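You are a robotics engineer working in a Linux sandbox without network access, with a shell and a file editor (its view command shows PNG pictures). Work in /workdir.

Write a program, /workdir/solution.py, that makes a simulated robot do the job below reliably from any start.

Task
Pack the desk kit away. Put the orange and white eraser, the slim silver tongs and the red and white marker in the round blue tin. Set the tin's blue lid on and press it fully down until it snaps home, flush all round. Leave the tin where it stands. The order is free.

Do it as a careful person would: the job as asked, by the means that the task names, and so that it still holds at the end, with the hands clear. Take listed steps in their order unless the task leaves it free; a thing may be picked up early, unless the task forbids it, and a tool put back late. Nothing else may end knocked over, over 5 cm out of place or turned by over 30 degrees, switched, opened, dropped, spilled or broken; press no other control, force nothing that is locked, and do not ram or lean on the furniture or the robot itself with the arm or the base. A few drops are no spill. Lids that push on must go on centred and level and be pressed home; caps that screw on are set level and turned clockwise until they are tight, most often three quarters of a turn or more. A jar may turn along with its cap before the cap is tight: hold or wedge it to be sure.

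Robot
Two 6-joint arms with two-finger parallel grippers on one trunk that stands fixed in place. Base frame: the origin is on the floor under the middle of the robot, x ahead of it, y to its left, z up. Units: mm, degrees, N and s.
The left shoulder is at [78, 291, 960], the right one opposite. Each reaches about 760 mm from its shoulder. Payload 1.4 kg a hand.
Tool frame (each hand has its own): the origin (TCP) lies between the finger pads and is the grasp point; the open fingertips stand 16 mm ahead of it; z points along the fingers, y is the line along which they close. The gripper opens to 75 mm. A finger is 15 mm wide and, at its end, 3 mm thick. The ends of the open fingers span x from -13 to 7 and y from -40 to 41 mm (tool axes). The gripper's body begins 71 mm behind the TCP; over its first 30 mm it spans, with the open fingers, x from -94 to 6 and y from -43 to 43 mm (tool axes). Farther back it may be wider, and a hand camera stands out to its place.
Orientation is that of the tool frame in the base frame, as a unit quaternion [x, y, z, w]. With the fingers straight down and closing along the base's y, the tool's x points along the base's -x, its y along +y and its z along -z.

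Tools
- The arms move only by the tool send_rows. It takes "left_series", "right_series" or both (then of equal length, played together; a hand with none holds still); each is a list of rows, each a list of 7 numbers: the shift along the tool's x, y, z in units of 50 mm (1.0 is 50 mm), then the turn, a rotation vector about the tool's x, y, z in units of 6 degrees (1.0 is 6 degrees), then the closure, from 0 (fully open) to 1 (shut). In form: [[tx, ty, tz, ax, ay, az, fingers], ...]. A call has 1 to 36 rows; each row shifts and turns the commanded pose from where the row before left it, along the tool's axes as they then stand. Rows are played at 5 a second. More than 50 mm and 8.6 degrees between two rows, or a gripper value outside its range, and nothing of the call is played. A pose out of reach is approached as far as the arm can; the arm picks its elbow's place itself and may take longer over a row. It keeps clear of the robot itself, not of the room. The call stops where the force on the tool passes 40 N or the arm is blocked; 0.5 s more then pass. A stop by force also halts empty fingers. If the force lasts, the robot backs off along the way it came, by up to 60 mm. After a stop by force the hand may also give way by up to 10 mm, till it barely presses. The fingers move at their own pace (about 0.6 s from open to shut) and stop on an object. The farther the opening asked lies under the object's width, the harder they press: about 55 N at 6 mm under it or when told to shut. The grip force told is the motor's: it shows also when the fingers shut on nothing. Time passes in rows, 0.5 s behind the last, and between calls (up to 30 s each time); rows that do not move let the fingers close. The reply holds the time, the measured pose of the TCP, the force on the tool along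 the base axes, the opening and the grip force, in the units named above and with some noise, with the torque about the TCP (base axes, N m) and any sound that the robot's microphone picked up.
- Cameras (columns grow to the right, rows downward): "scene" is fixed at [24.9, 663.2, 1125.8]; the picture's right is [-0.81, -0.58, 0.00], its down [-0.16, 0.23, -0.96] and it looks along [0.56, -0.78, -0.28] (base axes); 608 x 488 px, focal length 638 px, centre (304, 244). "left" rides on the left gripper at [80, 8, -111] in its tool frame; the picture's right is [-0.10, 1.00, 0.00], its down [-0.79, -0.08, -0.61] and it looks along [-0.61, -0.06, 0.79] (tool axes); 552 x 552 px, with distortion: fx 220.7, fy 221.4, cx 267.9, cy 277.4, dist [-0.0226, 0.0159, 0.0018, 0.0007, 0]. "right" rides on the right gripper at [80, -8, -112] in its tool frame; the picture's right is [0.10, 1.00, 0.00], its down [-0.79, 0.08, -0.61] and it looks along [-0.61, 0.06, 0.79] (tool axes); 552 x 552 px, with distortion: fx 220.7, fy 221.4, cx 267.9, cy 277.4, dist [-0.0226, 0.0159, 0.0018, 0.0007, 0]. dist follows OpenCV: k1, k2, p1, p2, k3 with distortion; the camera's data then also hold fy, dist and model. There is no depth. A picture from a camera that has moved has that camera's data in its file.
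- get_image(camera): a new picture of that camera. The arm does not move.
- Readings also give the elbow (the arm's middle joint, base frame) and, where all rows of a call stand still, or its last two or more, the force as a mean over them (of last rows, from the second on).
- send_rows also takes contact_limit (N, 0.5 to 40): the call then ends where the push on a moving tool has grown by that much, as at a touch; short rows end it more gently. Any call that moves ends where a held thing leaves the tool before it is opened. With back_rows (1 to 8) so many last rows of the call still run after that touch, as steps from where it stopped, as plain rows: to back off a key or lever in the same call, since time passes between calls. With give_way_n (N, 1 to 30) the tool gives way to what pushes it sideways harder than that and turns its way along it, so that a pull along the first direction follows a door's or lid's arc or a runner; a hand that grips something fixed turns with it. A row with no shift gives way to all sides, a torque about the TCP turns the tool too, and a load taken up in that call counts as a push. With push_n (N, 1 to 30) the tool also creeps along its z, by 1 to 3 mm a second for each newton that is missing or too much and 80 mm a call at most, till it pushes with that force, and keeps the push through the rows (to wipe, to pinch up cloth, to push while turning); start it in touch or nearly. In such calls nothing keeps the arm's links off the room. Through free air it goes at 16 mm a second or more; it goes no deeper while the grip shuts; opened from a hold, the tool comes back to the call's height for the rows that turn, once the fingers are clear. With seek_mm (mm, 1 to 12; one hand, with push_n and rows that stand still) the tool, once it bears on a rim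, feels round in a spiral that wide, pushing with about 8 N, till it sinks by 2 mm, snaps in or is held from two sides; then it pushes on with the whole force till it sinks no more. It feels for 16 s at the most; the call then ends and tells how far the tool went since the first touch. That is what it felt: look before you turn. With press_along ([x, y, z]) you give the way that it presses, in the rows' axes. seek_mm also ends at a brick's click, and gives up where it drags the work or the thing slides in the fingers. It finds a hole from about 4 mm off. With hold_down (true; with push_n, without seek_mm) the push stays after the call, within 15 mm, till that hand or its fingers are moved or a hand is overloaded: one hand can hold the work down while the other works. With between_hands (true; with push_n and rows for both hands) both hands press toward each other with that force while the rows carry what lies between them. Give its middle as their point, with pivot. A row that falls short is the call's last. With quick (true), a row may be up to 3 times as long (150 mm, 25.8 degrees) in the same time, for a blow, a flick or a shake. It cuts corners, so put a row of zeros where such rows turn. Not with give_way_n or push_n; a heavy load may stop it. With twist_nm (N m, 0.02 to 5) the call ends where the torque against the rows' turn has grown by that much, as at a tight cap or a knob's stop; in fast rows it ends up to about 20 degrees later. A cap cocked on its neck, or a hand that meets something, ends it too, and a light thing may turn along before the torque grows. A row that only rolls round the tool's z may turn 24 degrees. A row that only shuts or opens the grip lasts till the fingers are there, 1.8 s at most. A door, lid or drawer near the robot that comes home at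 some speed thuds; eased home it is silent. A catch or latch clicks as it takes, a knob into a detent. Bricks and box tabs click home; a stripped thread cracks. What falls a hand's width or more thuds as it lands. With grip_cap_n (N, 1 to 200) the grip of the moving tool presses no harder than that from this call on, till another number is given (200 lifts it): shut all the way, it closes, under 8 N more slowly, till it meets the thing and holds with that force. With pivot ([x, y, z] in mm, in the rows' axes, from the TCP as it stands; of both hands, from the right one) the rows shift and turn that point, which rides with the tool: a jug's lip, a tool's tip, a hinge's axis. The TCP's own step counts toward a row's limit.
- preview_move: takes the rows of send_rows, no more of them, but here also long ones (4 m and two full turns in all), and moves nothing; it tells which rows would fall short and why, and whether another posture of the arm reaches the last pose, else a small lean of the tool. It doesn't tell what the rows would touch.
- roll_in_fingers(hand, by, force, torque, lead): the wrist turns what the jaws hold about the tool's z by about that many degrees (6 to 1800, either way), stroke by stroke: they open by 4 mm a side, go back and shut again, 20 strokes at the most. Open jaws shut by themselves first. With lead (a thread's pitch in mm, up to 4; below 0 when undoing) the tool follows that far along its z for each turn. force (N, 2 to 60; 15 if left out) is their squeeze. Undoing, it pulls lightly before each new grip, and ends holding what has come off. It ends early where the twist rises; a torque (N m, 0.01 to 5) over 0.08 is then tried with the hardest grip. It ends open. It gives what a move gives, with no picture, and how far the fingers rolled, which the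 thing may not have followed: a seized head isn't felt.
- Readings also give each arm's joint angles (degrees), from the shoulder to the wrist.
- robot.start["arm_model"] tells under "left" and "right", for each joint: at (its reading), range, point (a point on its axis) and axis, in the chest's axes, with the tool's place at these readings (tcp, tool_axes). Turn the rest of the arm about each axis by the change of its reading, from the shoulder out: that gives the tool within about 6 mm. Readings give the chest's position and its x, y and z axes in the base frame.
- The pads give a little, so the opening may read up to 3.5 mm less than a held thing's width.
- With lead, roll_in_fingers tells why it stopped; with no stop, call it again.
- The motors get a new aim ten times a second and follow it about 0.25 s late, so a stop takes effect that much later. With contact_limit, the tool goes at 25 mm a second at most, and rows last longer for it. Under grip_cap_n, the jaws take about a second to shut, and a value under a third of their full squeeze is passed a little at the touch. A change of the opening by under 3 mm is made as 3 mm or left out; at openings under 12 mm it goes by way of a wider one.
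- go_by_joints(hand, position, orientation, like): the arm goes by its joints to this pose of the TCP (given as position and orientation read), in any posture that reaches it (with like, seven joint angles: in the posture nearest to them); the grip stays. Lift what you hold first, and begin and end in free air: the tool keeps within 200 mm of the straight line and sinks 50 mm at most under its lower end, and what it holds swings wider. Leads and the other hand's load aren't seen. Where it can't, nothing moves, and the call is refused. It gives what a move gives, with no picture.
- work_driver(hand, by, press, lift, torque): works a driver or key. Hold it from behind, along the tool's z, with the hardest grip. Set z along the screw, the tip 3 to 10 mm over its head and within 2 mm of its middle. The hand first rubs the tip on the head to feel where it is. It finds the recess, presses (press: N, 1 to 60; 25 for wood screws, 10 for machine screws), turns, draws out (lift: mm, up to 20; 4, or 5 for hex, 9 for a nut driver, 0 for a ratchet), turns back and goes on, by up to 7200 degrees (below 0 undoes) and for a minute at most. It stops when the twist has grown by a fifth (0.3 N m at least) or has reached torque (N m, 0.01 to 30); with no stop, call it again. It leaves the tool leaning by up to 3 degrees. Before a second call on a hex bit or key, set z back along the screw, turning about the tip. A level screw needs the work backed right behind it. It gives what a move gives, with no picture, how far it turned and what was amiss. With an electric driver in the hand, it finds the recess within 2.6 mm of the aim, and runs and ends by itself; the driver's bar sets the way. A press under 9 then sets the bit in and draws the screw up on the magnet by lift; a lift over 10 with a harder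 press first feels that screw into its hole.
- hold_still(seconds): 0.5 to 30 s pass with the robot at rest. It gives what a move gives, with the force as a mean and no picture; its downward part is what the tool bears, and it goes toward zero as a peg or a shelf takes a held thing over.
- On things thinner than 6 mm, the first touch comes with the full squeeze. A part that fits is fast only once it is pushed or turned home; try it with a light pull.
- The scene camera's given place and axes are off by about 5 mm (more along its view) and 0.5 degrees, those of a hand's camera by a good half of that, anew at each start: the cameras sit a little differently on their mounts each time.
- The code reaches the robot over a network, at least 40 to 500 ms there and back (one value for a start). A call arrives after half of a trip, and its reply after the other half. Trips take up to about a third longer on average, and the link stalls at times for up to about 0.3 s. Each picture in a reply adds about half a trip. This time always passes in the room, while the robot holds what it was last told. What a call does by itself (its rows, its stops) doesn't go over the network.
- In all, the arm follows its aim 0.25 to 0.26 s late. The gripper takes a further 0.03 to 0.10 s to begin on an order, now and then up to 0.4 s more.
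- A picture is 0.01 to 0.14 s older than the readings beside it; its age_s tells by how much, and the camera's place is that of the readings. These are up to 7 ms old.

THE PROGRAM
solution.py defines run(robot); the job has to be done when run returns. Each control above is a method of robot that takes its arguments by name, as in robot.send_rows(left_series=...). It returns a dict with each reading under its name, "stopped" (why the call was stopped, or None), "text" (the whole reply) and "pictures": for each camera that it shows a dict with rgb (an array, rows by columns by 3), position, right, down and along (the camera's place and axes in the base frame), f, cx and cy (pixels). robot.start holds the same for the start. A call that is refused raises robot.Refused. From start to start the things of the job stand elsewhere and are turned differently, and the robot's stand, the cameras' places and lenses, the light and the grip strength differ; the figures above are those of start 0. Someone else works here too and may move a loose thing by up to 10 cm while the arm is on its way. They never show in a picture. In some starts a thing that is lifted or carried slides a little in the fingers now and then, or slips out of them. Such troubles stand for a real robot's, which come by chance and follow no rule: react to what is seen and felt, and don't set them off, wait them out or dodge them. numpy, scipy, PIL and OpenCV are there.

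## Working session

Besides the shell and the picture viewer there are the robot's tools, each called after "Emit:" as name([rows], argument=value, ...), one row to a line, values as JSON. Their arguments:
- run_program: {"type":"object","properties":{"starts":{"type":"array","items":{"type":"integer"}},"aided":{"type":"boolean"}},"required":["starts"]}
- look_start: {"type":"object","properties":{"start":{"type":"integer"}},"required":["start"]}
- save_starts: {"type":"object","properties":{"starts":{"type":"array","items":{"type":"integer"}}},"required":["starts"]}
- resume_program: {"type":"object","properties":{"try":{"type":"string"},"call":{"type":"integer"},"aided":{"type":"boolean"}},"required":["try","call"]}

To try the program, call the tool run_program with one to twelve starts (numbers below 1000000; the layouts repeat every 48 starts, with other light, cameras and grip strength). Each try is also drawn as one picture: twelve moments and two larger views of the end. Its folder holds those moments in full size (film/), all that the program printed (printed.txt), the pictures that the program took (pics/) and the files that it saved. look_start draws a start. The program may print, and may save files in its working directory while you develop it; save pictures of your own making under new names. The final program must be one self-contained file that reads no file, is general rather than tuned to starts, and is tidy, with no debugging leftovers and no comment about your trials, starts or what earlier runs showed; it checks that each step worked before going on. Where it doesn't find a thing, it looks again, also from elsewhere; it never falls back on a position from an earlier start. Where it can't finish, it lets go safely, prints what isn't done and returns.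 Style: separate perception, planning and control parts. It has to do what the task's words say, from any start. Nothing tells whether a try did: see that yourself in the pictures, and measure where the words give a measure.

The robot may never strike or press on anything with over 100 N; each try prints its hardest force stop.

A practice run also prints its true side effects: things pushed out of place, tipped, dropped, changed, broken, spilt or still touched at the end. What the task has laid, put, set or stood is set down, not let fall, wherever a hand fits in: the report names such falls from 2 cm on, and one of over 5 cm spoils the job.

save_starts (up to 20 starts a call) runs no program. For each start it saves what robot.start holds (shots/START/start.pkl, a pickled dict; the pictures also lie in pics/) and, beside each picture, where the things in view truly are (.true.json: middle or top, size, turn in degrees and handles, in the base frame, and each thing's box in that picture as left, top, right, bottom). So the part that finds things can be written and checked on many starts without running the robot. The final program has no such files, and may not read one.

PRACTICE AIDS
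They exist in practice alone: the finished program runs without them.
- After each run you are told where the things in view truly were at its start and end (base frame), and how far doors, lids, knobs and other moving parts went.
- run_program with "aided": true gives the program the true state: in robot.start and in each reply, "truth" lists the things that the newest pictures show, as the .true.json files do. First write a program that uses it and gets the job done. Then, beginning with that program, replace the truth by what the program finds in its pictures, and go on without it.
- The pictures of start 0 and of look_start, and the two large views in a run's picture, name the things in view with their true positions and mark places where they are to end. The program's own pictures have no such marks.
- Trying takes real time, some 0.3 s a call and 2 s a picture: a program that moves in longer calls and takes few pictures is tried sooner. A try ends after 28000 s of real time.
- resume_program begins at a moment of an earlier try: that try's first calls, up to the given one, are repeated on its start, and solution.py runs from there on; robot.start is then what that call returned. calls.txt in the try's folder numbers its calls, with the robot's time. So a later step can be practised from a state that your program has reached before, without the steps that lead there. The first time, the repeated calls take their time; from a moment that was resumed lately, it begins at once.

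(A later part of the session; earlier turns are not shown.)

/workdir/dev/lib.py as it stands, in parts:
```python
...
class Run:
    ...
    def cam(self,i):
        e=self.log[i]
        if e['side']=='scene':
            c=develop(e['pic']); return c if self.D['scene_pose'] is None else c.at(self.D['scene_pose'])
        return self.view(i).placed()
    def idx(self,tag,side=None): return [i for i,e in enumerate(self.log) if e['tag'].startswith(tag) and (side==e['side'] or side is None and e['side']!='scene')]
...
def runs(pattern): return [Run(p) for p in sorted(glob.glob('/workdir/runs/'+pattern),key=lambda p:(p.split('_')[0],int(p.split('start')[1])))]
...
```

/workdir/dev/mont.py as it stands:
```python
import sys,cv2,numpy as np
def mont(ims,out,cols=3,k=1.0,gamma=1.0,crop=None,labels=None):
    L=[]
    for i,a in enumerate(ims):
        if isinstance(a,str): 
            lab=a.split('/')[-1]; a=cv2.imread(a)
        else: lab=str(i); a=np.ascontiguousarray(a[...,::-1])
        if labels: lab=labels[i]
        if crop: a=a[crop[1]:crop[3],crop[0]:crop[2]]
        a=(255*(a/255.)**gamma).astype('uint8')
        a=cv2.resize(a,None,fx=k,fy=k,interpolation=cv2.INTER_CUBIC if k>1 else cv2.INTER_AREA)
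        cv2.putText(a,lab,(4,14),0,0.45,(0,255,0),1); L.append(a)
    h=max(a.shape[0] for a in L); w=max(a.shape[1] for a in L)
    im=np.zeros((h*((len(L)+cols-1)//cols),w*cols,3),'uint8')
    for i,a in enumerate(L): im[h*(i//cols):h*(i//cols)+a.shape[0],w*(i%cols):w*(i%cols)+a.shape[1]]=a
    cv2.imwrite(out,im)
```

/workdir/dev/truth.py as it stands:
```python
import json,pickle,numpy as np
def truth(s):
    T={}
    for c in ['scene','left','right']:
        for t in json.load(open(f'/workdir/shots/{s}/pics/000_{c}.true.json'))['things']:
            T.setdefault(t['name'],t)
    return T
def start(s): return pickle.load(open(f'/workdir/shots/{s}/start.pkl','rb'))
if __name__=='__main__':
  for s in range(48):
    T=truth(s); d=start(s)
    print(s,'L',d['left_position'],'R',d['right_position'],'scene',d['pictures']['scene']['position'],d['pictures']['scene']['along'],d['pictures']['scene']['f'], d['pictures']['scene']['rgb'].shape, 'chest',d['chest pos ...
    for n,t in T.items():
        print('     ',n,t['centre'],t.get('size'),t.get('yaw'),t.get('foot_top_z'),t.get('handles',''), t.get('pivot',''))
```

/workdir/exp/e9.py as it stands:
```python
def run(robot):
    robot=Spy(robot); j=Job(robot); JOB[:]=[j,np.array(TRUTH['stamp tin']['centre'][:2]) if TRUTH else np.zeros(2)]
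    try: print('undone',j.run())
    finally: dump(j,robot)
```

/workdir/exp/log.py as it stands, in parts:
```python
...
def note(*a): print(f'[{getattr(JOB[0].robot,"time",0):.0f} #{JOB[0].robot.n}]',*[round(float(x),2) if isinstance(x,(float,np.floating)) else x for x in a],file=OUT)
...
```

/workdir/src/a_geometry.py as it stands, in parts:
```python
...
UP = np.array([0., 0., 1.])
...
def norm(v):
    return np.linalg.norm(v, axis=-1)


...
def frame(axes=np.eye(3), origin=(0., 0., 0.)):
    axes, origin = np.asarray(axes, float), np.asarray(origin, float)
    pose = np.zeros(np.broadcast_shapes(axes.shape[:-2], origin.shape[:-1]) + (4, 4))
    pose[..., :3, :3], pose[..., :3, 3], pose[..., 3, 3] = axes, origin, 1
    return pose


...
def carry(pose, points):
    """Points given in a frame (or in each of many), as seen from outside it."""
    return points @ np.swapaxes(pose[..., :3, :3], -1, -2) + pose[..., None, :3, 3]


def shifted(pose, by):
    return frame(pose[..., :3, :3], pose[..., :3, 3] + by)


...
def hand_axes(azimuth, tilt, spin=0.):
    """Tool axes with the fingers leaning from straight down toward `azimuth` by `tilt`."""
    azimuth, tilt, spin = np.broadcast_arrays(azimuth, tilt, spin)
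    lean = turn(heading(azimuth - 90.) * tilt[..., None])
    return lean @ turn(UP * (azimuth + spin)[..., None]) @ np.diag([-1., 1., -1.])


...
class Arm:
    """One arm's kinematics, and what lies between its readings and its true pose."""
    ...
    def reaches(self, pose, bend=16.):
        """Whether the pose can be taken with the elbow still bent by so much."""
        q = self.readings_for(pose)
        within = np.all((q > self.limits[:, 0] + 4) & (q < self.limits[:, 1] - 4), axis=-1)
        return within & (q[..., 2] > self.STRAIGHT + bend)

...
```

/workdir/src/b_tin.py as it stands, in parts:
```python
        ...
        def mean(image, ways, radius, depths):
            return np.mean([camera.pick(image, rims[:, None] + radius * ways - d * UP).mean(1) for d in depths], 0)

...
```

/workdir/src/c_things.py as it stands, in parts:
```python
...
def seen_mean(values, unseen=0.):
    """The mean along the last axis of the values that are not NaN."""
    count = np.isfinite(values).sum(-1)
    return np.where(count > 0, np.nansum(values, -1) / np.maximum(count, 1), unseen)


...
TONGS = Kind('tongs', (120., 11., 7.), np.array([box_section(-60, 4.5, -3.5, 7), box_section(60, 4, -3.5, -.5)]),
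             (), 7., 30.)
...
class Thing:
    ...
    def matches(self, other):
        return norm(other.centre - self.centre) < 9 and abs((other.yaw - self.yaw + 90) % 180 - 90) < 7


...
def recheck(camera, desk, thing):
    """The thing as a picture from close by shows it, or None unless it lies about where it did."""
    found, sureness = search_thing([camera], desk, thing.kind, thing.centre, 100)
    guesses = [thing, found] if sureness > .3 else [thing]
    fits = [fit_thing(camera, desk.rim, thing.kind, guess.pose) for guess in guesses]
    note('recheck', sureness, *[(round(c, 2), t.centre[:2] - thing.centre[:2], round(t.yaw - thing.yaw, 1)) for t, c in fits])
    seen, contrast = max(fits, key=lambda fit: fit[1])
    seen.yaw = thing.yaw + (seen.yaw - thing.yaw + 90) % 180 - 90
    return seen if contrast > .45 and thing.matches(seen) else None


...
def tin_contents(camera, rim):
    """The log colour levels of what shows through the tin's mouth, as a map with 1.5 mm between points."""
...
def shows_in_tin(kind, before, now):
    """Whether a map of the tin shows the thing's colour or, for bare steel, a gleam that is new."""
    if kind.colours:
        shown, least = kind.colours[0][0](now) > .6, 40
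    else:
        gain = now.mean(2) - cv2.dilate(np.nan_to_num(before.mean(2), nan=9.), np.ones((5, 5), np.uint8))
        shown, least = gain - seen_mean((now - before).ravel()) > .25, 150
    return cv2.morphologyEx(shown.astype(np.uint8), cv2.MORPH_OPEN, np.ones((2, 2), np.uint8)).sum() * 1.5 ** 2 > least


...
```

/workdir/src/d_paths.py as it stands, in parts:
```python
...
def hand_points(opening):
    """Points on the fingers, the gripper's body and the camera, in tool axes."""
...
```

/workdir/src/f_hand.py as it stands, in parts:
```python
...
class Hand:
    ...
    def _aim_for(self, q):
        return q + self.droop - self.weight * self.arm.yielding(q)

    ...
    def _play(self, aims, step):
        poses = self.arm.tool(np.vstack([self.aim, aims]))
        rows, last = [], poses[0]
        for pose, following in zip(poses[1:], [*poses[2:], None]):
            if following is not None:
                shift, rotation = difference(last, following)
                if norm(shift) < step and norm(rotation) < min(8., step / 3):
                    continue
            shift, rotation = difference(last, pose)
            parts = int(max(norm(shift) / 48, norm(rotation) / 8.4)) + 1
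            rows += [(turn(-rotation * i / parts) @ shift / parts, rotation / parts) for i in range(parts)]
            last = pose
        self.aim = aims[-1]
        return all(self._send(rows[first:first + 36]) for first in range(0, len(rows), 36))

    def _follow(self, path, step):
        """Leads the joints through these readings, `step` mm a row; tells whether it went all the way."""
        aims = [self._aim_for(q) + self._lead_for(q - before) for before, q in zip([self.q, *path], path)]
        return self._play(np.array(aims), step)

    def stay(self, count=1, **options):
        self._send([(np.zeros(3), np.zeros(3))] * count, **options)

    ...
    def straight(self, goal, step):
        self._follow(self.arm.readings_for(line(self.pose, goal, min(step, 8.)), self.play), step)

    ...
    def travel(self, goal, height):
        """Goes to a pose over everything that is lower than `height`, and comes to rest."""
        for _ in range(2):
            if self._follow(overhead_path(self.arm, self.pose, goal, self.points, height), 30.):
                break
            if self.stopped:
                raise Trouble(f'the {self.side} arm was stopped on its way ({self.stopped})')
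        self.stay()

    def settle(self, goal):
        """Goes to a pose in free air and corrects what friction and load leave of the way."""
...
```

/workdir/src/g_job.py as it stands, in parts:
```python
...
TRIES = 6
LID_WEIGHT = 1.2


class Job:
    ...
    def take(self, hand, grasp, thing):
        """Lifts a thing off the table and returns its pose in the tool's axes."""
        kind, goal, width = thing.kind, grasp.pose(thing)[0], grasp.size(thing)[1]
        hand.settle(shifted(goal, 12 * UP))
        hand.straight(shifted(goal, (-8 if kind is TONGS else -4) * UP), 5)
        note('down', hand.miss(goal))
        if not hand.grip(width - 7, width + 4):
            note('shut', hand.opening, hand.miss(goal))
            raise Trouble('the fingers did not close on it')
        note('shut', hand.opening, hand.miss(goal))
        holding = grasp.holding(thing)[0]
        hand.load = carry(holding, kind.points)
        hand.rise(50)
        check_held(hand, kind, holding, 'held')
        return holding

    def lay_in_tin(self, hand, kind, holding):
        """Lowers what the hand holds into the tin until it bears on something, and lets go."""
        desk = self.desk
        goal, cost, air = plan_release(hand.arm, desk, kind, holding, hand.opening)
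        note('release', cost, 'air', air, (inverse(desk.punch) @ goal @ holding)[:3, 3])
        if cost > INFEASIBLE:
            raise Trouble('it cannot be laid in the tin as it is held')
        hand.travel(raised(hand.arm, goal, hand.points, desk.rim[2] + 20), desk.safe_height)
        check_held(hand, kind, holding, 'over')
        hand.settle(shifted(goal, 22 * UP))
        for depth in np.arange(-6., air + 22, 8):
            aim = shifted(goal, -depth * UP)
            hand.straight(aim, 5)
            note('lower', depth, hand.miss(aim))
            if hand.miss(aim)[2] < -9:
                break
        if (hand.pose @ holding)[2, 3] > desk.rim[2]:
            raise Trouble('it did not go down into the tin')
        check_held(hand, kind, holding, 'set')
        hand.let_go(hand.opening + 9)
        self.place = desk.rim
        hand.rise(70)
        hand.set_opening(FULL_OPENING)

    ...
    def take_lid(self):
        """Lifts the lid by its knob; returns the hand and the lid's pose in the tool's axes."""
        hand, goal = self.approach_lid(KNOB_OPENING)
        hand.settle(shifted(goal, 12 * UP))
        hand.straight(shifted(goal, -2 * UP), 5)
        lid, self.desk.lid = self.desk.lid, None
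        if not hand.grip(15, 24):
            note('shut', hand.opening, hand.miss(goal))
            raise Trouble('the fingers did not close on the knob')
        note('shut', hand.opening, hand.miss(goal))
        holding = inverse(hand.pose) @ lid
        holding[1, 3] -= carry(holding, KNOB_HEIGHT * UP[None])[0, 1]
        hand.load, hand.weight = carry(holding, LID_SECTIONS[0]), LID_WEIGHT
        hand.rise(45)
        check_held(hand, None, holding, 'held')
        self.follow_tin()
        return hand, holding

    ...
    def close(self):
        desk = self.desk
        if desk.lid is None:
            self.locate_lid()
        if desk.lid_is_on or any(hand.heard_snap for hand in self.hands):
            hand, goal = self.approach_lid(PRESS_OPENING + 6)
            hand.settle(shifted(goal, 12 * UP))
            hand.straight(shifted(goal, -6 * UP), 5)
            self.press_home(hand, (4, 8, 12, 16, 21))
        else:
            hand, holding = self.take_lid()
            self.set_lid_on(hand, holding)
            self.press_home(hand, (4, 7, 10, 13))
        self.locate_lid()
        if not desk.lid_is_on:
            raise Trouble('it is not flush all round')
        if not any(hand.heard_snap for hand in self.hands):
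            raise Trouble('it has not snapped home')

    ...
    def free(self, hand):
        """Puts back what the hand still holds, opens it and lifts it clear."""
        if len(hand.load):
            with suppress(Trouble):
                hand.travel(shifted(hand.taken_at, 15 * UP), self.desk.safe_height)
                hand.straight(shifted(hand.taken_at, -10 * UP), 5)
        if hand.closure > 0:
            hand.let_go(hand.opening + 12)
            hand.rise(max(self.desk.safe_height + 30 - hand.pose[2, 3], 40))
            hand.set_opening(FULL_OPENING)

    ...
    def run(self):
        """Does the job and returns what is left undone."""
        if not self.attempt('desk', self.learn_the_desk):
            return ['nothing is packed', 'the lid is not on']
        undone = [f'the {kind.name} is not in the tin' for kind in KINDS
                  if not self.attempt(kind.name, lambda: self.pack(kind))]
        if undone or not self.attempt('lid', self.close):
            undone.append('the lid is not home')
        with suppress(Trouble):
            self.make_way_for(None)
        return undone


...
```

```bash
cd /workdir && python3 - <<'E'
p='src/c_things.py'; s=open(p).read()
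s=s.replace("return seen if contrast > .45 and thing.matches(seen) else None","return seen if contrast + .3 * sureness > .55 and thing.matches(seen) else None")
old=s[s.index('    """Whether a map of the tin shows'):s.index('    return cv2.morphologyEx(shown')]
new='''    """Whether a map of the tin shows the thing's colour or, for bare steel, a gleam or shade that is new."""
    if kind.colours:
        shown, least = kind.colours[0][0](now) > .6, 40
    else:
        grey, near = now.mean(2) - seen_mean((now - before).ravel()), np.ones((5, 5), np.uint8)
        brightest, darkest = (cv2.dilate(np.nan_to_num(sign * before.mean(2), nan=9.), near) * sign for sign in (1, -1))
        shown, least = (grey > brightest + .2) | (grey < darkest - .2), 200
'''
s=s.replace(old,new)
open(p,'w').write(s)

p='src/f_hand.py'; s=open(p).read()
s=s.replace("parts = int(max(norm(shift) / 48, norm(rotation) / 8.4)) + 1","parts = int(max(norm(shift) / (1.6 * step), norm(rotation) / 8.4)) + 1")
s=s.replace('''    def stay(self''','''    def _check_aim(self):
        """At rest in free air the joints stand near their aim; if they seem not to, the aim was mistaken."""
        expected = self._aim_for(self.q) + self.lead
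        note('aim', self.side, self.aim - expected)
        if np.any(np.abs(self.aim - expected) > self.FRICTION + 1):
            self.aim = expected

    def stay(self''')
s=s.replace('''        for _ in range(2):
            if self._follow(overhead''','''        for _ in range(2):
            self._check_aim()
            if self._follow(overhead''')
s=s.replace('''({self.stopped})')
        self.stay()
''','''({self.stopped})')
        self.stay()
        self._check_aim()
''')
open(p,'w').write(s)

p='src/g_job.py'; s=open(p).read()
s=s.replace("hand.straight(shifted(goal, (-8 if kind is TONGS else -4) * UP), 5)","hand.straight(shifted(goal, (-8 if kind is TONGS else -4) * UP), GENTLE)")
s=s.replace("hand.straight(shifted(goal, -2 * UP), 5)","hand.straight(shifted(goal, -2 * UP), GENTLE)")
s=s.replace("hand.straight(shifted(goal, -6 * UP), 5)","hand.straight(shifted(goal, -6 * UP), GENTLE)")
s=s.replace("hand.straight(shifted(hand.taken_at, -10 * UP), 5)","hand.straight(shifted(hand.taken_at, -10 * UP), GENTLE)")
s=s.replace("hand.straight(aim, 5)","hand.straight(aim, GENTLE)")
s=s.replace("LID_WEIGHT = 1.2\n","LID_WEIGHT = 1.2\nGENTLE = 2.5                            # mm a row, on the way to a touch\n")
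s=s.replace("f'the {kind.name} is not in the tin'","f'{kind.name} not in the tin'").replace("['nothing is packed', 'the lid is not on']","['nothing packed', 'lid not home']").replace("'the lid is not home'","'lid not home'")
open(p,'w').write(s)
E
grep -n "_play(" src/f_hand.py; cat > dev/t76.py <<'E'
from lib import *
for R in runs(sys.argv[1]):
    I=R.idx('inside tongs')
    print(R.s,[shows_in_tin(TONGS,tin_contents(R.cam(a),R.rim),tin_contents(R.cam(b),R.rim)) for a,b in [*zip(R.idx('inside eraser')[-2:],I[:2]),*zip(I[:2],I[2:4])]])
E
cd dev && python3 t76.py '023_*' | sed 's/np.//g' | tr '\n' ' '; cd .. && ./build.sh exp/log.py exp/e9.py
```

```text
88:    def _play(self, aims, step):
106:        return self._play(np.array(aims), step)
148:            if not self._play((self.aim + 1.15 * move)[None], 30.):
155:        self._play((self._aim_for(self.q) + force * self.arm.yielding(self.q))[None], 10.)
96 [True_, True_] 97 [True_, True_, False_, False_] 98 [True_, True_] 101 [] 104 [True_, True_] 105 [True_, True_] 106 [True_, True_] 107 [True_, True_, False_, False_] 108 [True_, True_] 131 [True_, True_, False_, False_] 136 [True_, True_] 143 [True_, True_] 1874 solution.py
```

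Emit:
run_program(starts=[149,150,147,148,151,157,158,159,164,185,180,187], aided=true)

```text
start 149: the program ran to its end; ended at 1590 s after 935 calls; force stops 0; side effects: stamp tongs on the floor; picture: runs/024_start149/film.png
truly, at the start (base frame, mm): eraser middle [287.0, 308.0, 731.0], turned -30.0 degrees; stamp tin middle [392.0, 414.0, 767.0], turned -135.0 degrees; stamp tongs middle [190.0, 465.0, 726.0], turned 45.0 degrees; marker pen middle [333.0, 644.0, 734.0], turned 17.0 degrees; lid middle [527.0, 209.0, 742.0], turned -135.0 degrees; hole punch lever middle [399.0, 435.0, 787.0], turned to -0.0 degrees (shut 0.0, open 16.0); stamp tongs leg middle [197.0, 458.0, 731.0], turned to -0.0 degrees (shut 0.0, open 4.0); hole punch middle [407.0, 428.0, 748.0], turned -135.0 degrees
truly, at the end (base frame, mm): stamp tin middle [392.0, 414.0, 767.0], turned -135.0 degrees; marker pen middle [425.0, 390.0, 776.0], turned 46.0 degrees; lid middle [527.0, 209.0, 742.0], turned -135.0 degrees; hole punch lever middle [399.0, 436.0, 787.0], turned to -0.0 degrees (shut 0.0, open 16.0); hole punch middle [406.0, 428.0, 748.0], turned -135.0 degrees
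truly, parts that move: hole punch lever turns from 0 (shut) to 16 (open) degrees: -0 at the start, -0 to -0 on the way, -0 at the end; stamp tongs leg turns from 0 (shut) to 4 (open) degrees: -0 at the start, -0 to 0.6 on the way, 0.6 at the end
tongs: it slipped out of the fingers
tongs: the fingers did not close on it
tongs: it does not lie where it was seen
tongs: the fingers did not close on it
tongs: the fingers did not close on it
tongs: the fingers did not close on it
undone ['tongs not in the tin', 'lid not home']

start 150: the program ran to its end; ended at 326 s after 226 calls; force stops 0; side effects: none; picture: runs/024_start150/film.png
truly, at the start (base frame, mm): eraser middle [420.0, 37.0, 731.0], turned -140.0 degrees; stamp tin middle [532.0, -62.0, 767.0], turned 135.0 degrees; stamp tongs middle [627.0, 53.0, 726.0], turned 64.0 degrees; marker pen middle [642.0, 110.0, 734.0], turned 131.0 degrees; lid middle [327.0, -197.0, 742.0], turned 135.0 degrees; hole punch lever middle [553.0, -69.0, 787.0], turned to -0.0 degrees (shut 0.0, open 16.0); hole punch middle [546.0, -76.0, 748.0], turned 135.0 degrees; rubber stamp middle [532.0, -345.0, 764.0], turned 135.0 degrees
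truly, at the end (base frame, mm): eraser middle [505.0, -104.0, 767.0], turned 139.0 degrees; stamp tin middle [532.0, -62.0, 767.0], turned 135.0 degrees; stamp tongs middle [506.0, -85.0, 768.0], turned 44.0 degrees; marker pen middle [493.0, -107.0, 749.0], turned 140.0 degrees; lid middle [532.0, -62.0, 813.0], turned 132.0 degrees; rubber stamp middle [532.0, -345.0, 764.0], turned 135.0 degrees; stamp tongs leg middle [513.0, -92.0, 773.0], turned to 0.1 degrees (shut 0.0, open 4.0); hole punch lever middle [555.0, -68.0, 787.0], turned to -0.0 degrees (shut 0.0, open 16.0); hole punch middle [547.0, -75.0, 748.0], turned 135.0 degrees
truly, parts that move: hole punch lever turns from 0 (shut) to 16 (open) degrees: -0 at the start, -0 to -0 on the way, -0 at the end; stamp tongs leg turns from 0 (shut) to 4 (open) degrees: -0 at the start, -0 to 2.1 on the way, 0.1 at the end
undone []

start 147: the program ran to its end; ended at 378 s after 230 calls; force stops 0; side effects: none; picture: runs/024_start147/film.png
truly, at the start (base frame, mm): eraser middle [471.0, -76.0, 731.0], turned 83.0 degrees; stamp tin middle [620.0, -90.0, 767.0], turned 180.0 degrees; stamp tongs middle [601.0, 61.0, 726.0], turned -111.0 degrees; marker pen middle [645.0, 186.0, 734.0], turned -47.0 degrees; lid middle [570.0, -330.0, 742.0], turned 180.0 degrees; hole punch lever middle [640.0, -80.0, 787.0], turned to -0.0 degrees (shut 0.0, open 16.0); stamp tongs leg middle [591.0, 64.0, 731.0], turned to -0.0 degrees (shut 0.0, open 4.0); hole punch middle [640.0, -90.0, 748.0], turned 180.0 degrees
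truly, at the end (base frame, mm): eraser middle [625.0, -170.0, 740.0], turned 9.0 degrees; stamp tin middle [620.0, -90.0, 767.0], turned 180.0 degrees; stamp tongs middle [599.0, -128.0, 768.0], turned -88.0 degrees; marker pen middle [616.0, -147.0, 750.0], turned -4.0 degrees; lid middle [620.0, -90.0, 814.0], turned -156.0 degrees; stamp tongs leg middle [589.0, -128.0, 773.0], turned to -0.0 degrees (shut 0.0, open 4.0)
truly, parts that move: hole punch lever turns from 0 (shut) to 16 (open) degrees: -0 at the start, -0 to -0 on the way, -0 at the end; stamp tongs leg turns from 0 (shut) to 4 (open) degrees: -0 at the start, -0 to 0.5 on the way, -0 at the end
undone []

start 148: the program ran to its end; ended at 486 s after 261 calls; force stops 0; side effects: none; picture: runs/024_start148/film.png
truly, at the start (base frame, mm): eraser middle [423.0, -54.0, 731.0], turned -41.0 degrees; stamp tin middle [570.0, 15.0, 767.0], turned 180.0 degrees; stamp tongs middle [490.0, 180.0, 726.0], turned 42.0 degrees; marker pen middle [675.0, 179.0, 734.0], turned -157.0 degrees; lid middle [520.0, -225.0, 742.0], turned 180.0 degrees; stamp tongs leg middle [497.0, 172.0, 731.0], turned to -0.0 degrees (shut 0.0, open 4.0); hole punch lever middle [590.0, 25.0, 787.0], turned to -0.0 degrees (shut 0.0, open 16.0); hole punch middle [590.0, 15.0, 748.0], turned 180.0 degrees
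truly, at the end (base frame, mm): stamp tin middle [570.0, 15.0, 767.0], turned 180.0 degrees; lid middle [570.0, 15.0, 814.0], turned -157.0 degrees
truly, parts that move: stamp tongs leg turns from 0 (shut) to 4 (open) degrees: -0 at the start, -0 to -0 on the way, -0 at the end; hole punch lever turns from 0 (shut) to 16 (open) degrees: -0 at the start, -0 to -0 on the way, -0 at the end
eraser: it slipped out of the fingers
lid: it slipped out of the fingers
undone []

start 151: the program ran to its end; ended at 331 s after 217 calls; force stops 0; side effects: none; picture: runs/024_start151/film.png
truly, at the start (base frame, mm): eraser middle [485.0, -76.0, 731.0], turned -92.0 degrees; stamp tin middle [620.0, -74.0, 767.0], turned 180.0 degrees; stamp tongs middle [512.0, 116.0, 726.0], turned -158.0 degrees; marker pen middle [638.0, 186.0, 734.0], turned -169.0 degrees; lid middle [570.0, -314.0, 742.0], turned 180.0 degrees; stamp tongs leg middle [508.0, 125.0, 731.0], turned to -0.0 degrees (shut 0.0, open 4.0); hole punch lever middle [640.0, -64.0, 787.0], turned to -0.0 degrees (shut 0.0, open 16.0); hole punch middle [640.0, -74.0, 748.0], turned 180.0 degrees
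truly, at the end (base frame, mm): eraser middle [631.0, -123.0, 770.0], turned -179.0 degrees; stamp tin middle [620.0, -74.0, 767.0], turned 180.0 degrees; stamp tongs middle [606.0, -109.0, 768.0], turned -90.0 degrees; marker pen middle [621.0, -132.0, 753.0], turned -179.0 degrees; lid middle [620.0, -74.0, 814.0], turned -156.0 degrees
truly, parts that move: stamp tongs leg turns from 0 (shut) to 4 (open) degrees: -0 at the start, -0 to 0.8 on the way, -0 at the end; hole punch lever turns from 0 (shut) to 16 (open) degrees: -0 at the start, -0 to -0 on the way, -0 at the end
undone []

start 157: the program ran to its end; ended at 408 s after 232 calls; force stops 0; side effects: none; picture: runs/024_start157/film.png
truly, at the start (base frame, mm): eraser middle [434.0, 45.0, 731.0], turned -104.0 degrees; stamp tin middle [570.0, 68.0, 767.0], turned 180.0 degrees; stamp tongs middle [439.0, 170.0, 726.0], turned -14.0 degrees; marker pen middle [606.0, 227.0, 734.0], turned 16.0 degrees; lid middle [520.0, -172.0, 742.0], turned -180.0 degrees; stamp tongs leg middle [437.0, 160.0, 731.0], turned to -0.0 degrees (shut 0.0, open 4.0); hole punch lever middle [590.0, 78.0, 787.0], turned to -0.0 degrees (shut 0.0, open 16.0); hole punch middle [590.0, 68.0, 748.0], turned 180.0 degrees
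truly, at the end (base frame, mm): stamp tin middle [570.0, 68.0, 767.0], turned -180.0 degrees; lid middle [570.0, 68.0, 813.0], turned -159.0 degrees
truly, parts that move: stamp tongs leg turns from 0 (shut) to 4 (open) degrees: -0 at the start, -0 to 0.6 on the way, -0 at the end; hole punch lever turns from 0 (shut) to 16 (open) degrees: -0 at the start, -0 to -0 on the way, -0 at the end
tongs: the fingers did not close on it
undone []

start 158: the program ran to its end; ended at 406 s after 269 calls; force stops 0; side effects: none; picture: runs/024_start158/film.png
truly, at the start (base frame, mm): eraser middle [426.0, -74.0, 731.0], turned 129.0 degrees; stamp tin middle [570.0, -44.0, 767.0], turned 180.0 degrees; stamp tongs middle [546.0, 200.0, 726.0], turned 102.0 degrees; marker pen middle [533.0, 127.0, 734.0], turned -150.0 degrees; lid middle [520.0, -284.0, 742.0], turned 180.0 degrees; hole punch lever middle [590.0, -34.0, 787.0], turned to -0.0 degrees (shut 0.0, open 16.0); stamp tongs leg middle [556.0, 202.0, 731.0], turned to -0.0 degrees (shut 0.0, open 4.0); hole punch middle [590.0, -44.0, 748.0], turned 180.0 degrees
truly, at the end (base frame, mm): eraser middle [615.0, -89.0, 773.0], turned -172.0 degrees; stamp tin middle [570.0, -44.0, 767.0], turned -180.0 degrees; stamp tongs middle [576.0, -87.0, 778.0], turned 86.0 degrees; marker pen middle [572.0, -102.0, 752.0], turned -178.0 degrees; lid middle [570.0, -44.0, 814.0], turned -158.0 degrees
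truly, parts that move: hole punch lever turns from 0 (shut) to 16 (open) degrees: -0 at the start, -0 to -0 on the way, -0 at the end; stamp tongs leg turns from 0 (shut) to 4 (open) degrees: -0 at the start, -0 to 0.1 on the way, -0 at the end
lid: it slipped out of the fingers
lid: it slipped out of the fingers
undone []

start 159: the program ran to its end; ended at 377 s after 211 calls; force stops 0; side effects: none; picture: runs/024_start159/film.png
truly, at the start (base frame, mm): eraser middle [432.0, -91.0, 731.0], turned -104.0 degrees; stamp tin middle [570.0, -34.0, 767.0], turned 180.0 degrees; stamp tongs middle [428.0, 87.0, 726.0], turned 153.0 degrees; marker pen middle [567.0, 221.0, 734.0], turned 54.0 degrees; lid middle [520.0, -274.0, 742.0], turned 180.0 degrees; stamp tongs leg middle [433.0, 96.0, 731.0], turned to -0.0 degrees (shut 0.0, open 4.0); hole punch lever middle [590.0, -24.0, 787.0], turned to -0.0 degrees (shut 0.0, open 16.0); hole punch middle [590.0, -34.0, 748.0], turned 180.0 degrees
truly, at the end (base frame, mm): eraser middle [602.0, -84.0, 769.0], turned 178.0 degrees; stamp tin middle [570.0, -34.0, 767.0], turned 180.0 degrees; stamp tongs middle [557.0, -68.0, 772.0], turned 100.0 degrees; marker pen middle [566.0, -90.0, 752.0], turned -5.0 degrees; lid middle [570.0, -34.0, 814.0], turned -156.0 degrees
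truly, parts that move: stamp tongs leg turns from 0 (shut) to 4 (open) degrees: -0 at the start, -0 to 0.5 on the way, 0.1 at the end; hole punch lever turns from 0 (shut) to 16 (open) degrees: -0 at the start, -0 to -0 on the way, -0 at the end
undone []

start 164: the program ran to its end; ended at 318 s after 183 calls; force stops 0; side effects: none; picture: runs/024_start164/film.png
truly, at the start (base frame, mm): eraser middle [528.0, 48.0, 731.0], turned -85.0 degrees; stamp tin middle [656.0, 50.0, 767.0], turned 180.0 degrees; stamp tongs middle [530.0, 224.0, 726.0], turned -179.0 degrees; marker pen middle [730.0, 244.0, 734.0], turned 115.0 degrees; lid middle [606.0, -190.0, 742.0], turned -180.0 degrees; stamp tongs leg middle [530.0, 234.0, 731.0], turned to -0.0 degrees (shut 0.0, open 4.0)
truly, at the end (base frame, mm): eraser middle [674.0, -14.0, 735.0], turned 179.0 degrees; stamp tin middle [656.0, 50.0, 767.0], turned -180.0 degrees; stamp tongs middle [658.0, 10.0, 768.0], turned -95.0 degrees; marker pen middle [790.0, 275.0, 735.0], turned 107.0 degrees; lid middle [606.0, -190.0, 742.0], turned -180.0 degrees
truly, parts that move: stamp tongs leg turns from 0 (shut) to 4 (open) degrees: -0 at the start, -0 to 0.9 on the way, -0 at the end; hole punch lever turns from 0 (shut) to 16 (open) degrees: -0 at the start, -0 to -0 on the way, -0 at the end
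marker: neither hand can take it
marker: neither hand can take it
marker: neither hand can take it
marker: neither hand can take it
marker: neither hand can take it
marker: neither hand can take it
undone ['marker not in the tin', 'lid not home']

start 185: the program ran to its end; ended at 377 s after 215 calls; force stops 0; side effects: none; picture: runs/024_start185/film.png
truly, at the start (base frame, mm): eraser middle [497.0, -103.0, 731.0], turned 76.0 degrees; stamp tin middle [704.0, 0.0, 767.0], turned 180.0 degrees; stamp tongs middle [549.0, 103.0, 726.0], turned -17.0 degrees; marker pen middle [629.0, 254.0, 734.0], turned 24.0 degrees; lid middle [654.0, -240.0, 742.0], turned 180.0 degrees; stamp tongs leg middle [546.0, 93.0, 731.0], turned to -0.0 degrees (shut 0.0, open 4.0)
truly, at the end (base frame, mm): eraser middle [671.0, -53.0, 760.0], turned -176.0 degrees; stamp tin middle [704.0, 0.0, 767.0], turned 180.0 degrees; stamp tongs middle [692.0, -36.0, 771.0], turned -17.0 degrees; marker pen middle [708.0, -58.0, 748.0], turned 5.0 degrees; lid middle [704.0, 0.0, 814.0], turned -161.0 degrees
truly, parts that move: stamp tongs leg turns from 0 (shut) to 4 (open) degrees: -0 at the start, -0 to 1.6 on the way, -0 at the end; hole punch lever turns from 0 (shut) to 16 (open) degrees: -0 at the start, -0 to -0 on the way, -0 at the end
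undone []

start 180: the program ran to its end; ended at 448 s after 296 calls; force stops 0; side effects: none; picture: runs/024_start180/film.png
truly, at the start (base frame, mm): eraser middle [427.0, 65.0, 731.0], turned -75.0 degrees; stamp tin middle [570.0, 28.0, 767.0], turned 180.0 degrees; stamp tongs middle [534.0, 256.0, 726.0], turned -85.0 degrees; marker pen middle [681.0, 215.0, 734.0], turned 75.0 degrees; lid middle [520.0, -212.0, 742.0], turned 180.0 degrees; stamp tongs leg middle [524.0, 255.0, 731.0], turned to -0.0 degrees (shut 0.0, open 4.0); hole punch lever middle [590.0, 38.0, 787.0], turned to -0.0 degrees (shut 0.0, open 16.0); hole punch middle [590.0, 28.0, 748.0], turned 180.0 degrees
truly, at the end (base frame, mm): stamp tin middle [570.0, 28.0, 767.0], turned 180.0 degrees; lid middle [570.0, 28.0, 814.0], turned -157.0 degrees
truly, parts that move: stamp tongs leg turns from 0 (shut) to 4 (open) degrees: -0 at the start, -0 to 0.2 on the way, -0 at the end; hole punch lever turns from 0 (shut) to 16 (open) degrees: -0 at the start, -0 to -0 on the way, -0 at the end
marker: the fingers did not close on it
marker: it slipped out of the fingers
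marker: it slipped out of the fingers
tongs: it slipped out of the fingers
undone []

start 187: the program ran to its end; ended at 420 s after 217 calls; force stops 0; side effects: none; picture: runs/024_start187/film.png
truly, at the start (base frame, mm): eraser middle [373.0, -30.0, 731.0], turned -141.0 degrees; stamp tin middle [544.0, 50.0, 767.0], turned 180.0 degrees; stamp tongs middle [432.0, 237.0, 726.0], turned 7.0 degrees; marker pen middle [514.0, 261.0, 734.0], turned 120.0 degrees; lid middle [494.0, -190.0, 742.0], turned -180.0 degrees; stamp tongs leg middle [433.0, 227.0, 731.0], turned to -0.0 degrees (shut 0.0, open 4.0); hole punch lever middle [564.0, 60.0, 787.0], turned to -0.0 degrees (shut 0.0, open 16.0); hole punch middle [564.0, 50.0, 748.0], turned 180.0 degrees
truly, at the end (base frame, mm): stamp tin middle [544.0, 50.0, 767.0], turned -180.0 degrees; lid middle [544.0, 50.0, 813.0], turned -158.0 degrees
truly, parts that move: stamp tongs leg turns from 0 (shut) to 4 (open) degrees: -0 at the start, -0 to 0.1 on the way, -0 at the end; hole punch lever turns from 0 (shut) to 16 (open) degrees: -0 at the start, -0 to -0 on the way, -0 at the end
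undone []
```

```bash
cd /workdir && sh_() { grep -v "  fit\| aim \|lower\|hook \|level \|inside" $1 | sed 's/np.float64//g; s/array//g' | cut -c1-210; }; sh_ runs/024_start149/log.txt | sed -n 22,48p; echo; sh_ runs/024_start164/log.txt | sed -n 5,16p; echo; sh_ runs/024_start180/log.txt | sed -n 6,66p
```

```text
[186 #115] release 0.1 air 0.0 [-25.8 -36.8 -30.6]
[199 #122]    truth set eraser true-model(out,left,up) [ 2.8 -0.   6.3] tilt 9 model tilt 4.01 z [782.0, 798.0]
[215 #132]    seen in tin True
[215 #133] tin [-0.2  0.4  0. ]
[215 #133] plan left 0.97 Grasp(crosswise=False, lean=([-15.4]), along=([29.8]), roll=([0.7]), skew=([-4.9]), side=([-0.3]), margin=([13.5]))
[223 #137] recheck 0.74 ((0.74), ([-0.1, -1.9]), (-0.3)) ((0.74), ([-0.2, -1.8]), (-0.4))
[223 #137]    truth hover: true-prior [-5.9  2.2] true-seen [-4.7  0.8]
[229 #139] down [-0.7  0.5  0.3]
[231 #141] shut 6.9 [-2.  -0.9  0.1]
[233 #143]    truth held tongs true-model(out,left,up) [-1.8 -2.2 -0.9] tilt 1 model tilt 1.27 z [775.0, 779.0]
[233 #143] release 0.18 air 0.0 [-20.2 -22.  -27.8]
[237 #144]    !! ['heard: thud, thud, thud', 'stopped in row 7 (left hand): the held thing left the tool; the commanded pose is now the measured one']
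[237 #144] TROUBLE tongs it slipped out of the fingers
[250 #154] locate tongs 0.44 [207.6 645.4 725. ]
[273 #171] locate tongs 0.4 [430.8 136.7 725. ]
[307 #190] locate tongs 0.58 [426.3 141.9 725. ]
[307 #190] plan left 0.85 Grasp(crosswise=False, lean=([34.4]), along=([-27.5]), roll=([0.1]), skew=([0.1]), side=([0.2]), margin=([9.3]))
[324 #196] recheck 0.25 ((0.32), ([-4.8, -8.8]), (-182.7))
[324 #196]    truth hover: true-prior [ 717.5 -264. ] true-seen None
[332 #202] locate tongs 0.0 None
[359 #219] locate tongs 0.4 [333.4 198.7 725. ]
[393 #238] locate tongs 0.55 [412.4 109.4 725. ]
[393 #238] plan left 0.2 Grasp(crosswise=False, lean=([6.4]), along=([-2.]), roll=([-0.2]), skew=([-0.9]), side=([-0.5]), margin=([13.2]))
[411 #244] recheck 0.0 ((0.41), ([-0.2, 13.8]), (181.9))
[411 #244]    truth hover: true-prior [-739.5  267.7] true-seen None
[418 #250] locate tongs 0.19 [247.5 156.8 725. ]
[446 #267] locate tongs 0.51 [412.4 110.5 725. ]

[100 #67] found tongs 0.89
[126 #76] plan left 2.75 Grasp(crosswise=False, lean=([42.7]), along=([-34.8]), roll=([17.1]), skew=([14.2]), side=([0.3]), margin=([13.1]))
[126 #76] plan right 203.51 Grasp(crosswise=False, lean=([55.]), along=([-41.3]), roll=([-20.]), skew=([-35.]), side=([-0.7]), margin=([10.1]))
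[138 #80] recheck 0.74 ((0.13), ([-6.1, 11.2]), (8.6)) ((0.62), ([59.5, 27.6]), (-7.3))
[138 #80]    truth hover: true-prior [  1.1 -63.9] true-seen None
[146 #86] locate marker 0.72 [788.5 274.4 735.6]
[146 #86] plan left 167.68 Grasp(crosswise=False, lean=([55.]), along=([-42.]), roll=([20.]), skew=([35.]), side=([0.4]), margin=([11.6]))
[146 #86] plan right 220.23 Grasp(crosswise=False, lean=([55.]), along=([-42.]), roll=([-20.]), skew=([-35.]), side=([-0.9]), margin=([9.]))
[146 #86] TROUBLE marker neither hand can take it
[163 #96] locate marker 0.78 [788.9 274.8 735.6]
[163 #96] plan left 168.77 Grasp(crosswise=False, lean=([55.]), along=([-13.5]), roll=([20.]), skew=([35.]), side=([0.9]), margin=([8.5]))
[163 #96] plan right 220.01 Grasp(crosswise=False, lean=([54.9]), along=([-40.4]), roll=([-20.]), skew=([-35.]), side=([-0.8]), margin=([9.2]))

[109 #76] plan left 3.14 Grasp(crosswise=False, lean=([40.8]), along=([24.2]), roll=([19.4]), skew=([21.4]), side=([0.3]), margin=([9.1]))
[109 #76] plan right 176.14 Grasp(crosswise=False, lean=([55.]), along=([-42.]), roll=([-20.]), skew=([-10.7]), side=([-0.4]), margin=([11.3]))
[121 #80] recheck 0.67 ((0.61), ([-1.2, -1.3]), (0.5)) ((0.61), ([-1.1, -1.3]), (0.5))
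[121 #80]    truth hover: true-prior [-3.1 -0.4] true-seen [-1.5 -1.2]
[126 #82] down [-2.6  0.3 -4.2]
[128 #84] shut 0.0 [-6.   2.1 -3.8]
[128 #84] TROUBLE marker the fingers did not close on it
[141 #94] locate marker 0.83 [699.8 213.5 734.5]
[141 #94] plan left 2.8 Grasp(crosswise=False, lean=([42.8]), along=([-5.9]), roll=([20.]), skew=([19.6]), side=([0.6]), margin=([10.4]))
[141 #94] plan right 183.84 Grasp(crosswise=False, lean=([55.]), along=([-42.]), roll=([-20.]), skew=([-26.5]), side=([-0.9]), margin=([8.7]))
[153 #98] recheck 0.73 ((0.59), ([-2.1, -0.9]), (0.5)) ((0.59), ([-2.1, -1. ]), (0.5))
[153 #98]    truth hover: true-prior [-0.8  1.8] true-seen [ 0.3 -0.3]
[158 #101] down [-2.5  0.3 -4.5]
[160 #103] shut 15.2 [-4.   0.5 -3.5]
[163 #104]    !! ['stopped in row 8 (left hand): the held thing left the tool; the commanded pose is now the measured one']
[163 #104] TROUBLE marker it slipped out of the fingers
[176 #114] locate marker 0.83 [699.1 219.  734.5]
[176 #114] plan left 1.22 Grasp(crosswise=False, lean=([42.3]), along=([-19.6]), roll=([12.1]), skew=([7.5]), side=([0.7]), margin=([13.2]))
[185 #118] recheck 0.77 ((0.6), ([-0.2, -1.2]), (-0.4)) ((0.6), ([-0.3, -1.2]), (-0.4))
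[185 #118]    truth hover: true-prior [-0.6  1.5] true-seen [0.4 0.8]
[189 #120] down [-0.9  0.1 -2.1]
[191 #122] shut 16.0 [-4.1  0.1 -3.3]
[194 #123]    !! ['stopped in row 8 (left hand): the held thing left the tool; the commanded pose is now the measured one']
[194 #123] TROUBLE marker it slipped out of the fingers
[205 #133] locate marker 0.83 [701.4 228.2 734.5]
[205 #133] plan left 1.2 Grasp(crosswise=False, lean=([42.3]), along=([-10.3]), roll=([13.]), skew=([6.4]), side=([0.2]), margin=([12.4]))
[213 #137] recheck 0.77 ((0.61), ([-0.9, -2.1]), (-0.4)) ((0.61), ([-0.9, -2.1]), (-0.4))
[213 #137]    truth hover: true-prior [-0.5  2. ] true-seen [0.9 0.1]
[218 #140] down [ 1.2 -0.5 -2.1]
[220 #142] shut 15.6 [-1.6  0.  -3. ]
[223 #144]    truth held marker true-model(out,left,up) [ 0.1  1.4 -5.3] tilt 38 model tilt 0.06 z [762.0, 789.0]
[223 #144] release 0.2 air 0.0 [  0.8 -37.6 -28.7]
[238 #154]    truth set marker true-model(out,left,up) [-0.9 -1.1 -3.2] tilt 48 model tilt 10.18 z [761.0, 797.0]
[253 #164]    seen in tin True
[253 #165] tin [-0.1  0.2  0. ]
[253 #165] plan left 0.52 Grasp(crosswise=False, lean=([35.1]), along=([-7.2]), roll=([1.3]), skew=([-0.2]), side=([-0.3]), margin=([11.3]))
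[265 #169] recheck 0.77 ((0.66), ([-0.1, -2.9]), (0.1)) ((0.66), ([-0.1, -2.9]), (-0.0))
[265 #169]    truth hover: true-prior [ 1.1 -0.4] true-seen [-1.7  0.5]
[269 #172] down [-1.4  0.4  1.7]
[271 #174] shut 20.8 [-1.5  0.7  1.9]
[273 #176]    truth held eraser true-model(out,left,up) [-1.6  1.   1.6] tilt 0 model tilt 0.46 z [777.0, 788.0]
[273 #176] release 0.18 air 0.0 [-25.8 -35.7 -27.8]
[286 #183]    truth set eraser true-model(out,left,up) [-0.7 -1.1  2.1] tilt 8 model tilt 8.05 z [782.0, 798.0]
[288 #184]    !! ["left hand out of reach, approached as far as the arm can: row 1 (row 1: the arm can't take that pose from this posture; short by 0.0 mm and 3.0 degrees)"]
[302 #193]    seen in tin True
[302 #194] tin [ 0.1 -0.1  0. ]
[302 #194] plan left 0.4 Grasp(crosswise=False, lean=([28.1]), along=([-17.4]), roll=([-1.4]), skew=([-2.]), side=([-0.8]), margin=([11.7]))
[309 #198] recheck 0.77 ((0.74), ([0.7, 0.1]), (0.3)) ((0.74), ([0.9, 0.3]), (-0.6))
[309 #198]    truth hover: true-prior [-1.4 -3.5] true-seen [-2.1 -3.6]
[315 #201] down [ 0.4 -0.6  1.9]
[317 #203] shut 7.2 [-3.8 -3.5  2. ]
[319 #205]    truth held tongs true-model(out,left,up) [ -2.9  -3.  -11.2] tilt 15 model tilt 0.89 z [744.0, 778.0]
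[319 #205] release 0.05 air 0.0 [-20.7 -18.9 -27.1]
[322 #206]    !! ['stopped in row 4 (left hand): the held thing left the tool; the commanded pose is now the measured one']
[322 #206] TROUBLE tongs it slipped out of the fingers
[333 #216] locate tongs 0.87 [533.2 259.3 729. ]
[333 #216] plan left 0.37 Grasp(crosswise=False, lean=([39.9]), along=([-4.2]), roll=([-0.4]), skew=([0.]), side=([-0.9]), margin=([11.7]))
[341 #220] recheck 0.77 ((0.74), ([1.6, 1.7]), (-0.7)) ((0.74), ([1.6, 1.7]), (-0.7))
[341 #220]    truth hover: true-prior [-0.2 -0.5] true-seen [-1.9 -2.2]
[347 #223] down [0.6 0.1 1.7]
[349 #225] shut 6.8 [-1.3 -2.3  1.6]
```

```bash
cd /workdir/dev && cat > t89.py <<'E'
from lib import *
a=Arm(start(20),'left'); print(a.limits.tolist())
pts=hand_points(0.); tip=np.array([0,0,16.])
for spin in (0,45,70,90,105,115):
    out=[]
    for tilt in (30,40,50,55,60,65,70):
        ax=hand_axes(0.,float(tilt),float(spin)); R=np.arange(600,800.)
        P=frame(ax,np.c_[R+60,300+0*R,0*R+742]-ax@tip)
        ok=a.reaches(P,12.); body=pts[:,2]<-15
        out.append(f'{tilt}: {R[ok].max() if ok.any() else 0:.0f} ({carry(P[0],pts[body])[:,2].min()-725:.0f})')
    print('spin',spin,*out)
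r=Run('024_start149')
import re
print(open('/workdir/runs/024_start149/calls.txt').read().split('\n')[140:146])
E
python3 t89.py; grep -h " aim " ../runs/024_*/log.txt | python3 -c "
import sys,re,numpy as np
A=np.array([[float(x) for x in re.findall(r'-?[\d.]+',l.split('[')[2])] for l in sys.stdin]); print(len(A)); print(np.percentile(np.abs(A),[50,90,99,99.9,100],axis=0).round(2))"; grep -A4 "short by 0.0" ../runs/024_*/log.txt | cut -c1-150 | head -40
```

```text
[[-148.0, 173.0], [-88.0, 118.0], [2.0, 175.0], [-88.0, 88.0], [2.0, 178.0], [-118.0, 118.0]]
spin 0 30: 622 (42) 40: 664 (38) 50: 701 (15) 55: 716 (1) 60: 730 (-13) 65: 742 (-27) 70: 751 (-41)
spin 45 30: 633 (38) 40: 673 (34) 50: 708 (28) 55: 722 (15) 60: 735 (1) 65: 745 (-12) 70: 752 (-25)
spin 70 30: 646 (38) 40: 685 (33) 50: 716 (28) 55: 729 (25) 60: 740 (22) 65: 748 (16) 70: 754 (7)
spin 90 30: 659 (39) 40: 696 (34) 50: 725 (29) 55: 736 (26) 60: 745 (23) 65: 752 (15) 70: 755 (6)
spin 105 30: 669 (39) 40: 704 (33) 50: 731 (23) 55: 742 (14) 60: 749 (4) 65: 754 (-5) 70: 756 (-14)
spin 115 30: 676 (36) 40: 709 (29) 50: 735 (14) 55: 745 (4) 60: 752 (-6) 65: 756 (-16) 70: 713 (-26)
['141 231.4 s send_rows', '142 233.4 s send_rows', '143 233.5 s get_image', '144 237.2 s send_rows', '145 238.6 s send_rows', '146 239.4 s send_rows']
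1703
[[0.1  0.3  0.3  0.3  0.1  0.2 ]
 [0.4  0.7  1.   0.8  0.4  0.5 ]
 [0.8  1.2  1.9  1.3  0.7  0.9 ]
 [1.1  1.83 5.3  3.65 1.32 1.13]
 [1.3  2.4  8.3  6.1  1.9  1.5 ]]
../runs/024_start158/log.txt:[208 #129]    !! ["right hand out of reach, approached as far as the arm can: row 1 (row 1: the arm can't take that pose 
../runs/024_start158/log.txt-[213 #132] aim right [-0.3  0.9 -6.7  5.4  0.3 -0.5]
../runs/024_start158/log.txt-[218 #134] aim right [-1.1  1.   0.  -0.2 -0.4 -0.7]
../runs/024_start158/log.txt-[218 #134] aim left [ 0.2  0.5 -0.9  0.6 -0.1 -0.2]
../runs/024_start158/log.txt-[224 #136] aim left [-0.2  0.9 -1.7  0.8  0.1 -0.5]
--
../runs/024_start180/log.txt:[288 #184]    !! ["left hand out of reach, approached as far as the arm can: row 1 (row 1: the arm can't take that pose f
../runs/024_start180/log.txt-[292 #187] aim left [-0.1  1.9 -8.3  6.1 -0.1  0. ]
../runs/024_start180/log.txt-[297 #189] aim left [-0.1 -0.1 -0.5  0.6 -0.1 -0.4]
../runs/024_start180/log.txt-[297 #190] aim left [-0.1  0.  -0.8  0.8 -0.2 -0.4]
../runs/024_start180/log.txt-[302 #192] aim left [-0.1 -0.6  0.3  0.2 -0.2  0.1]
```

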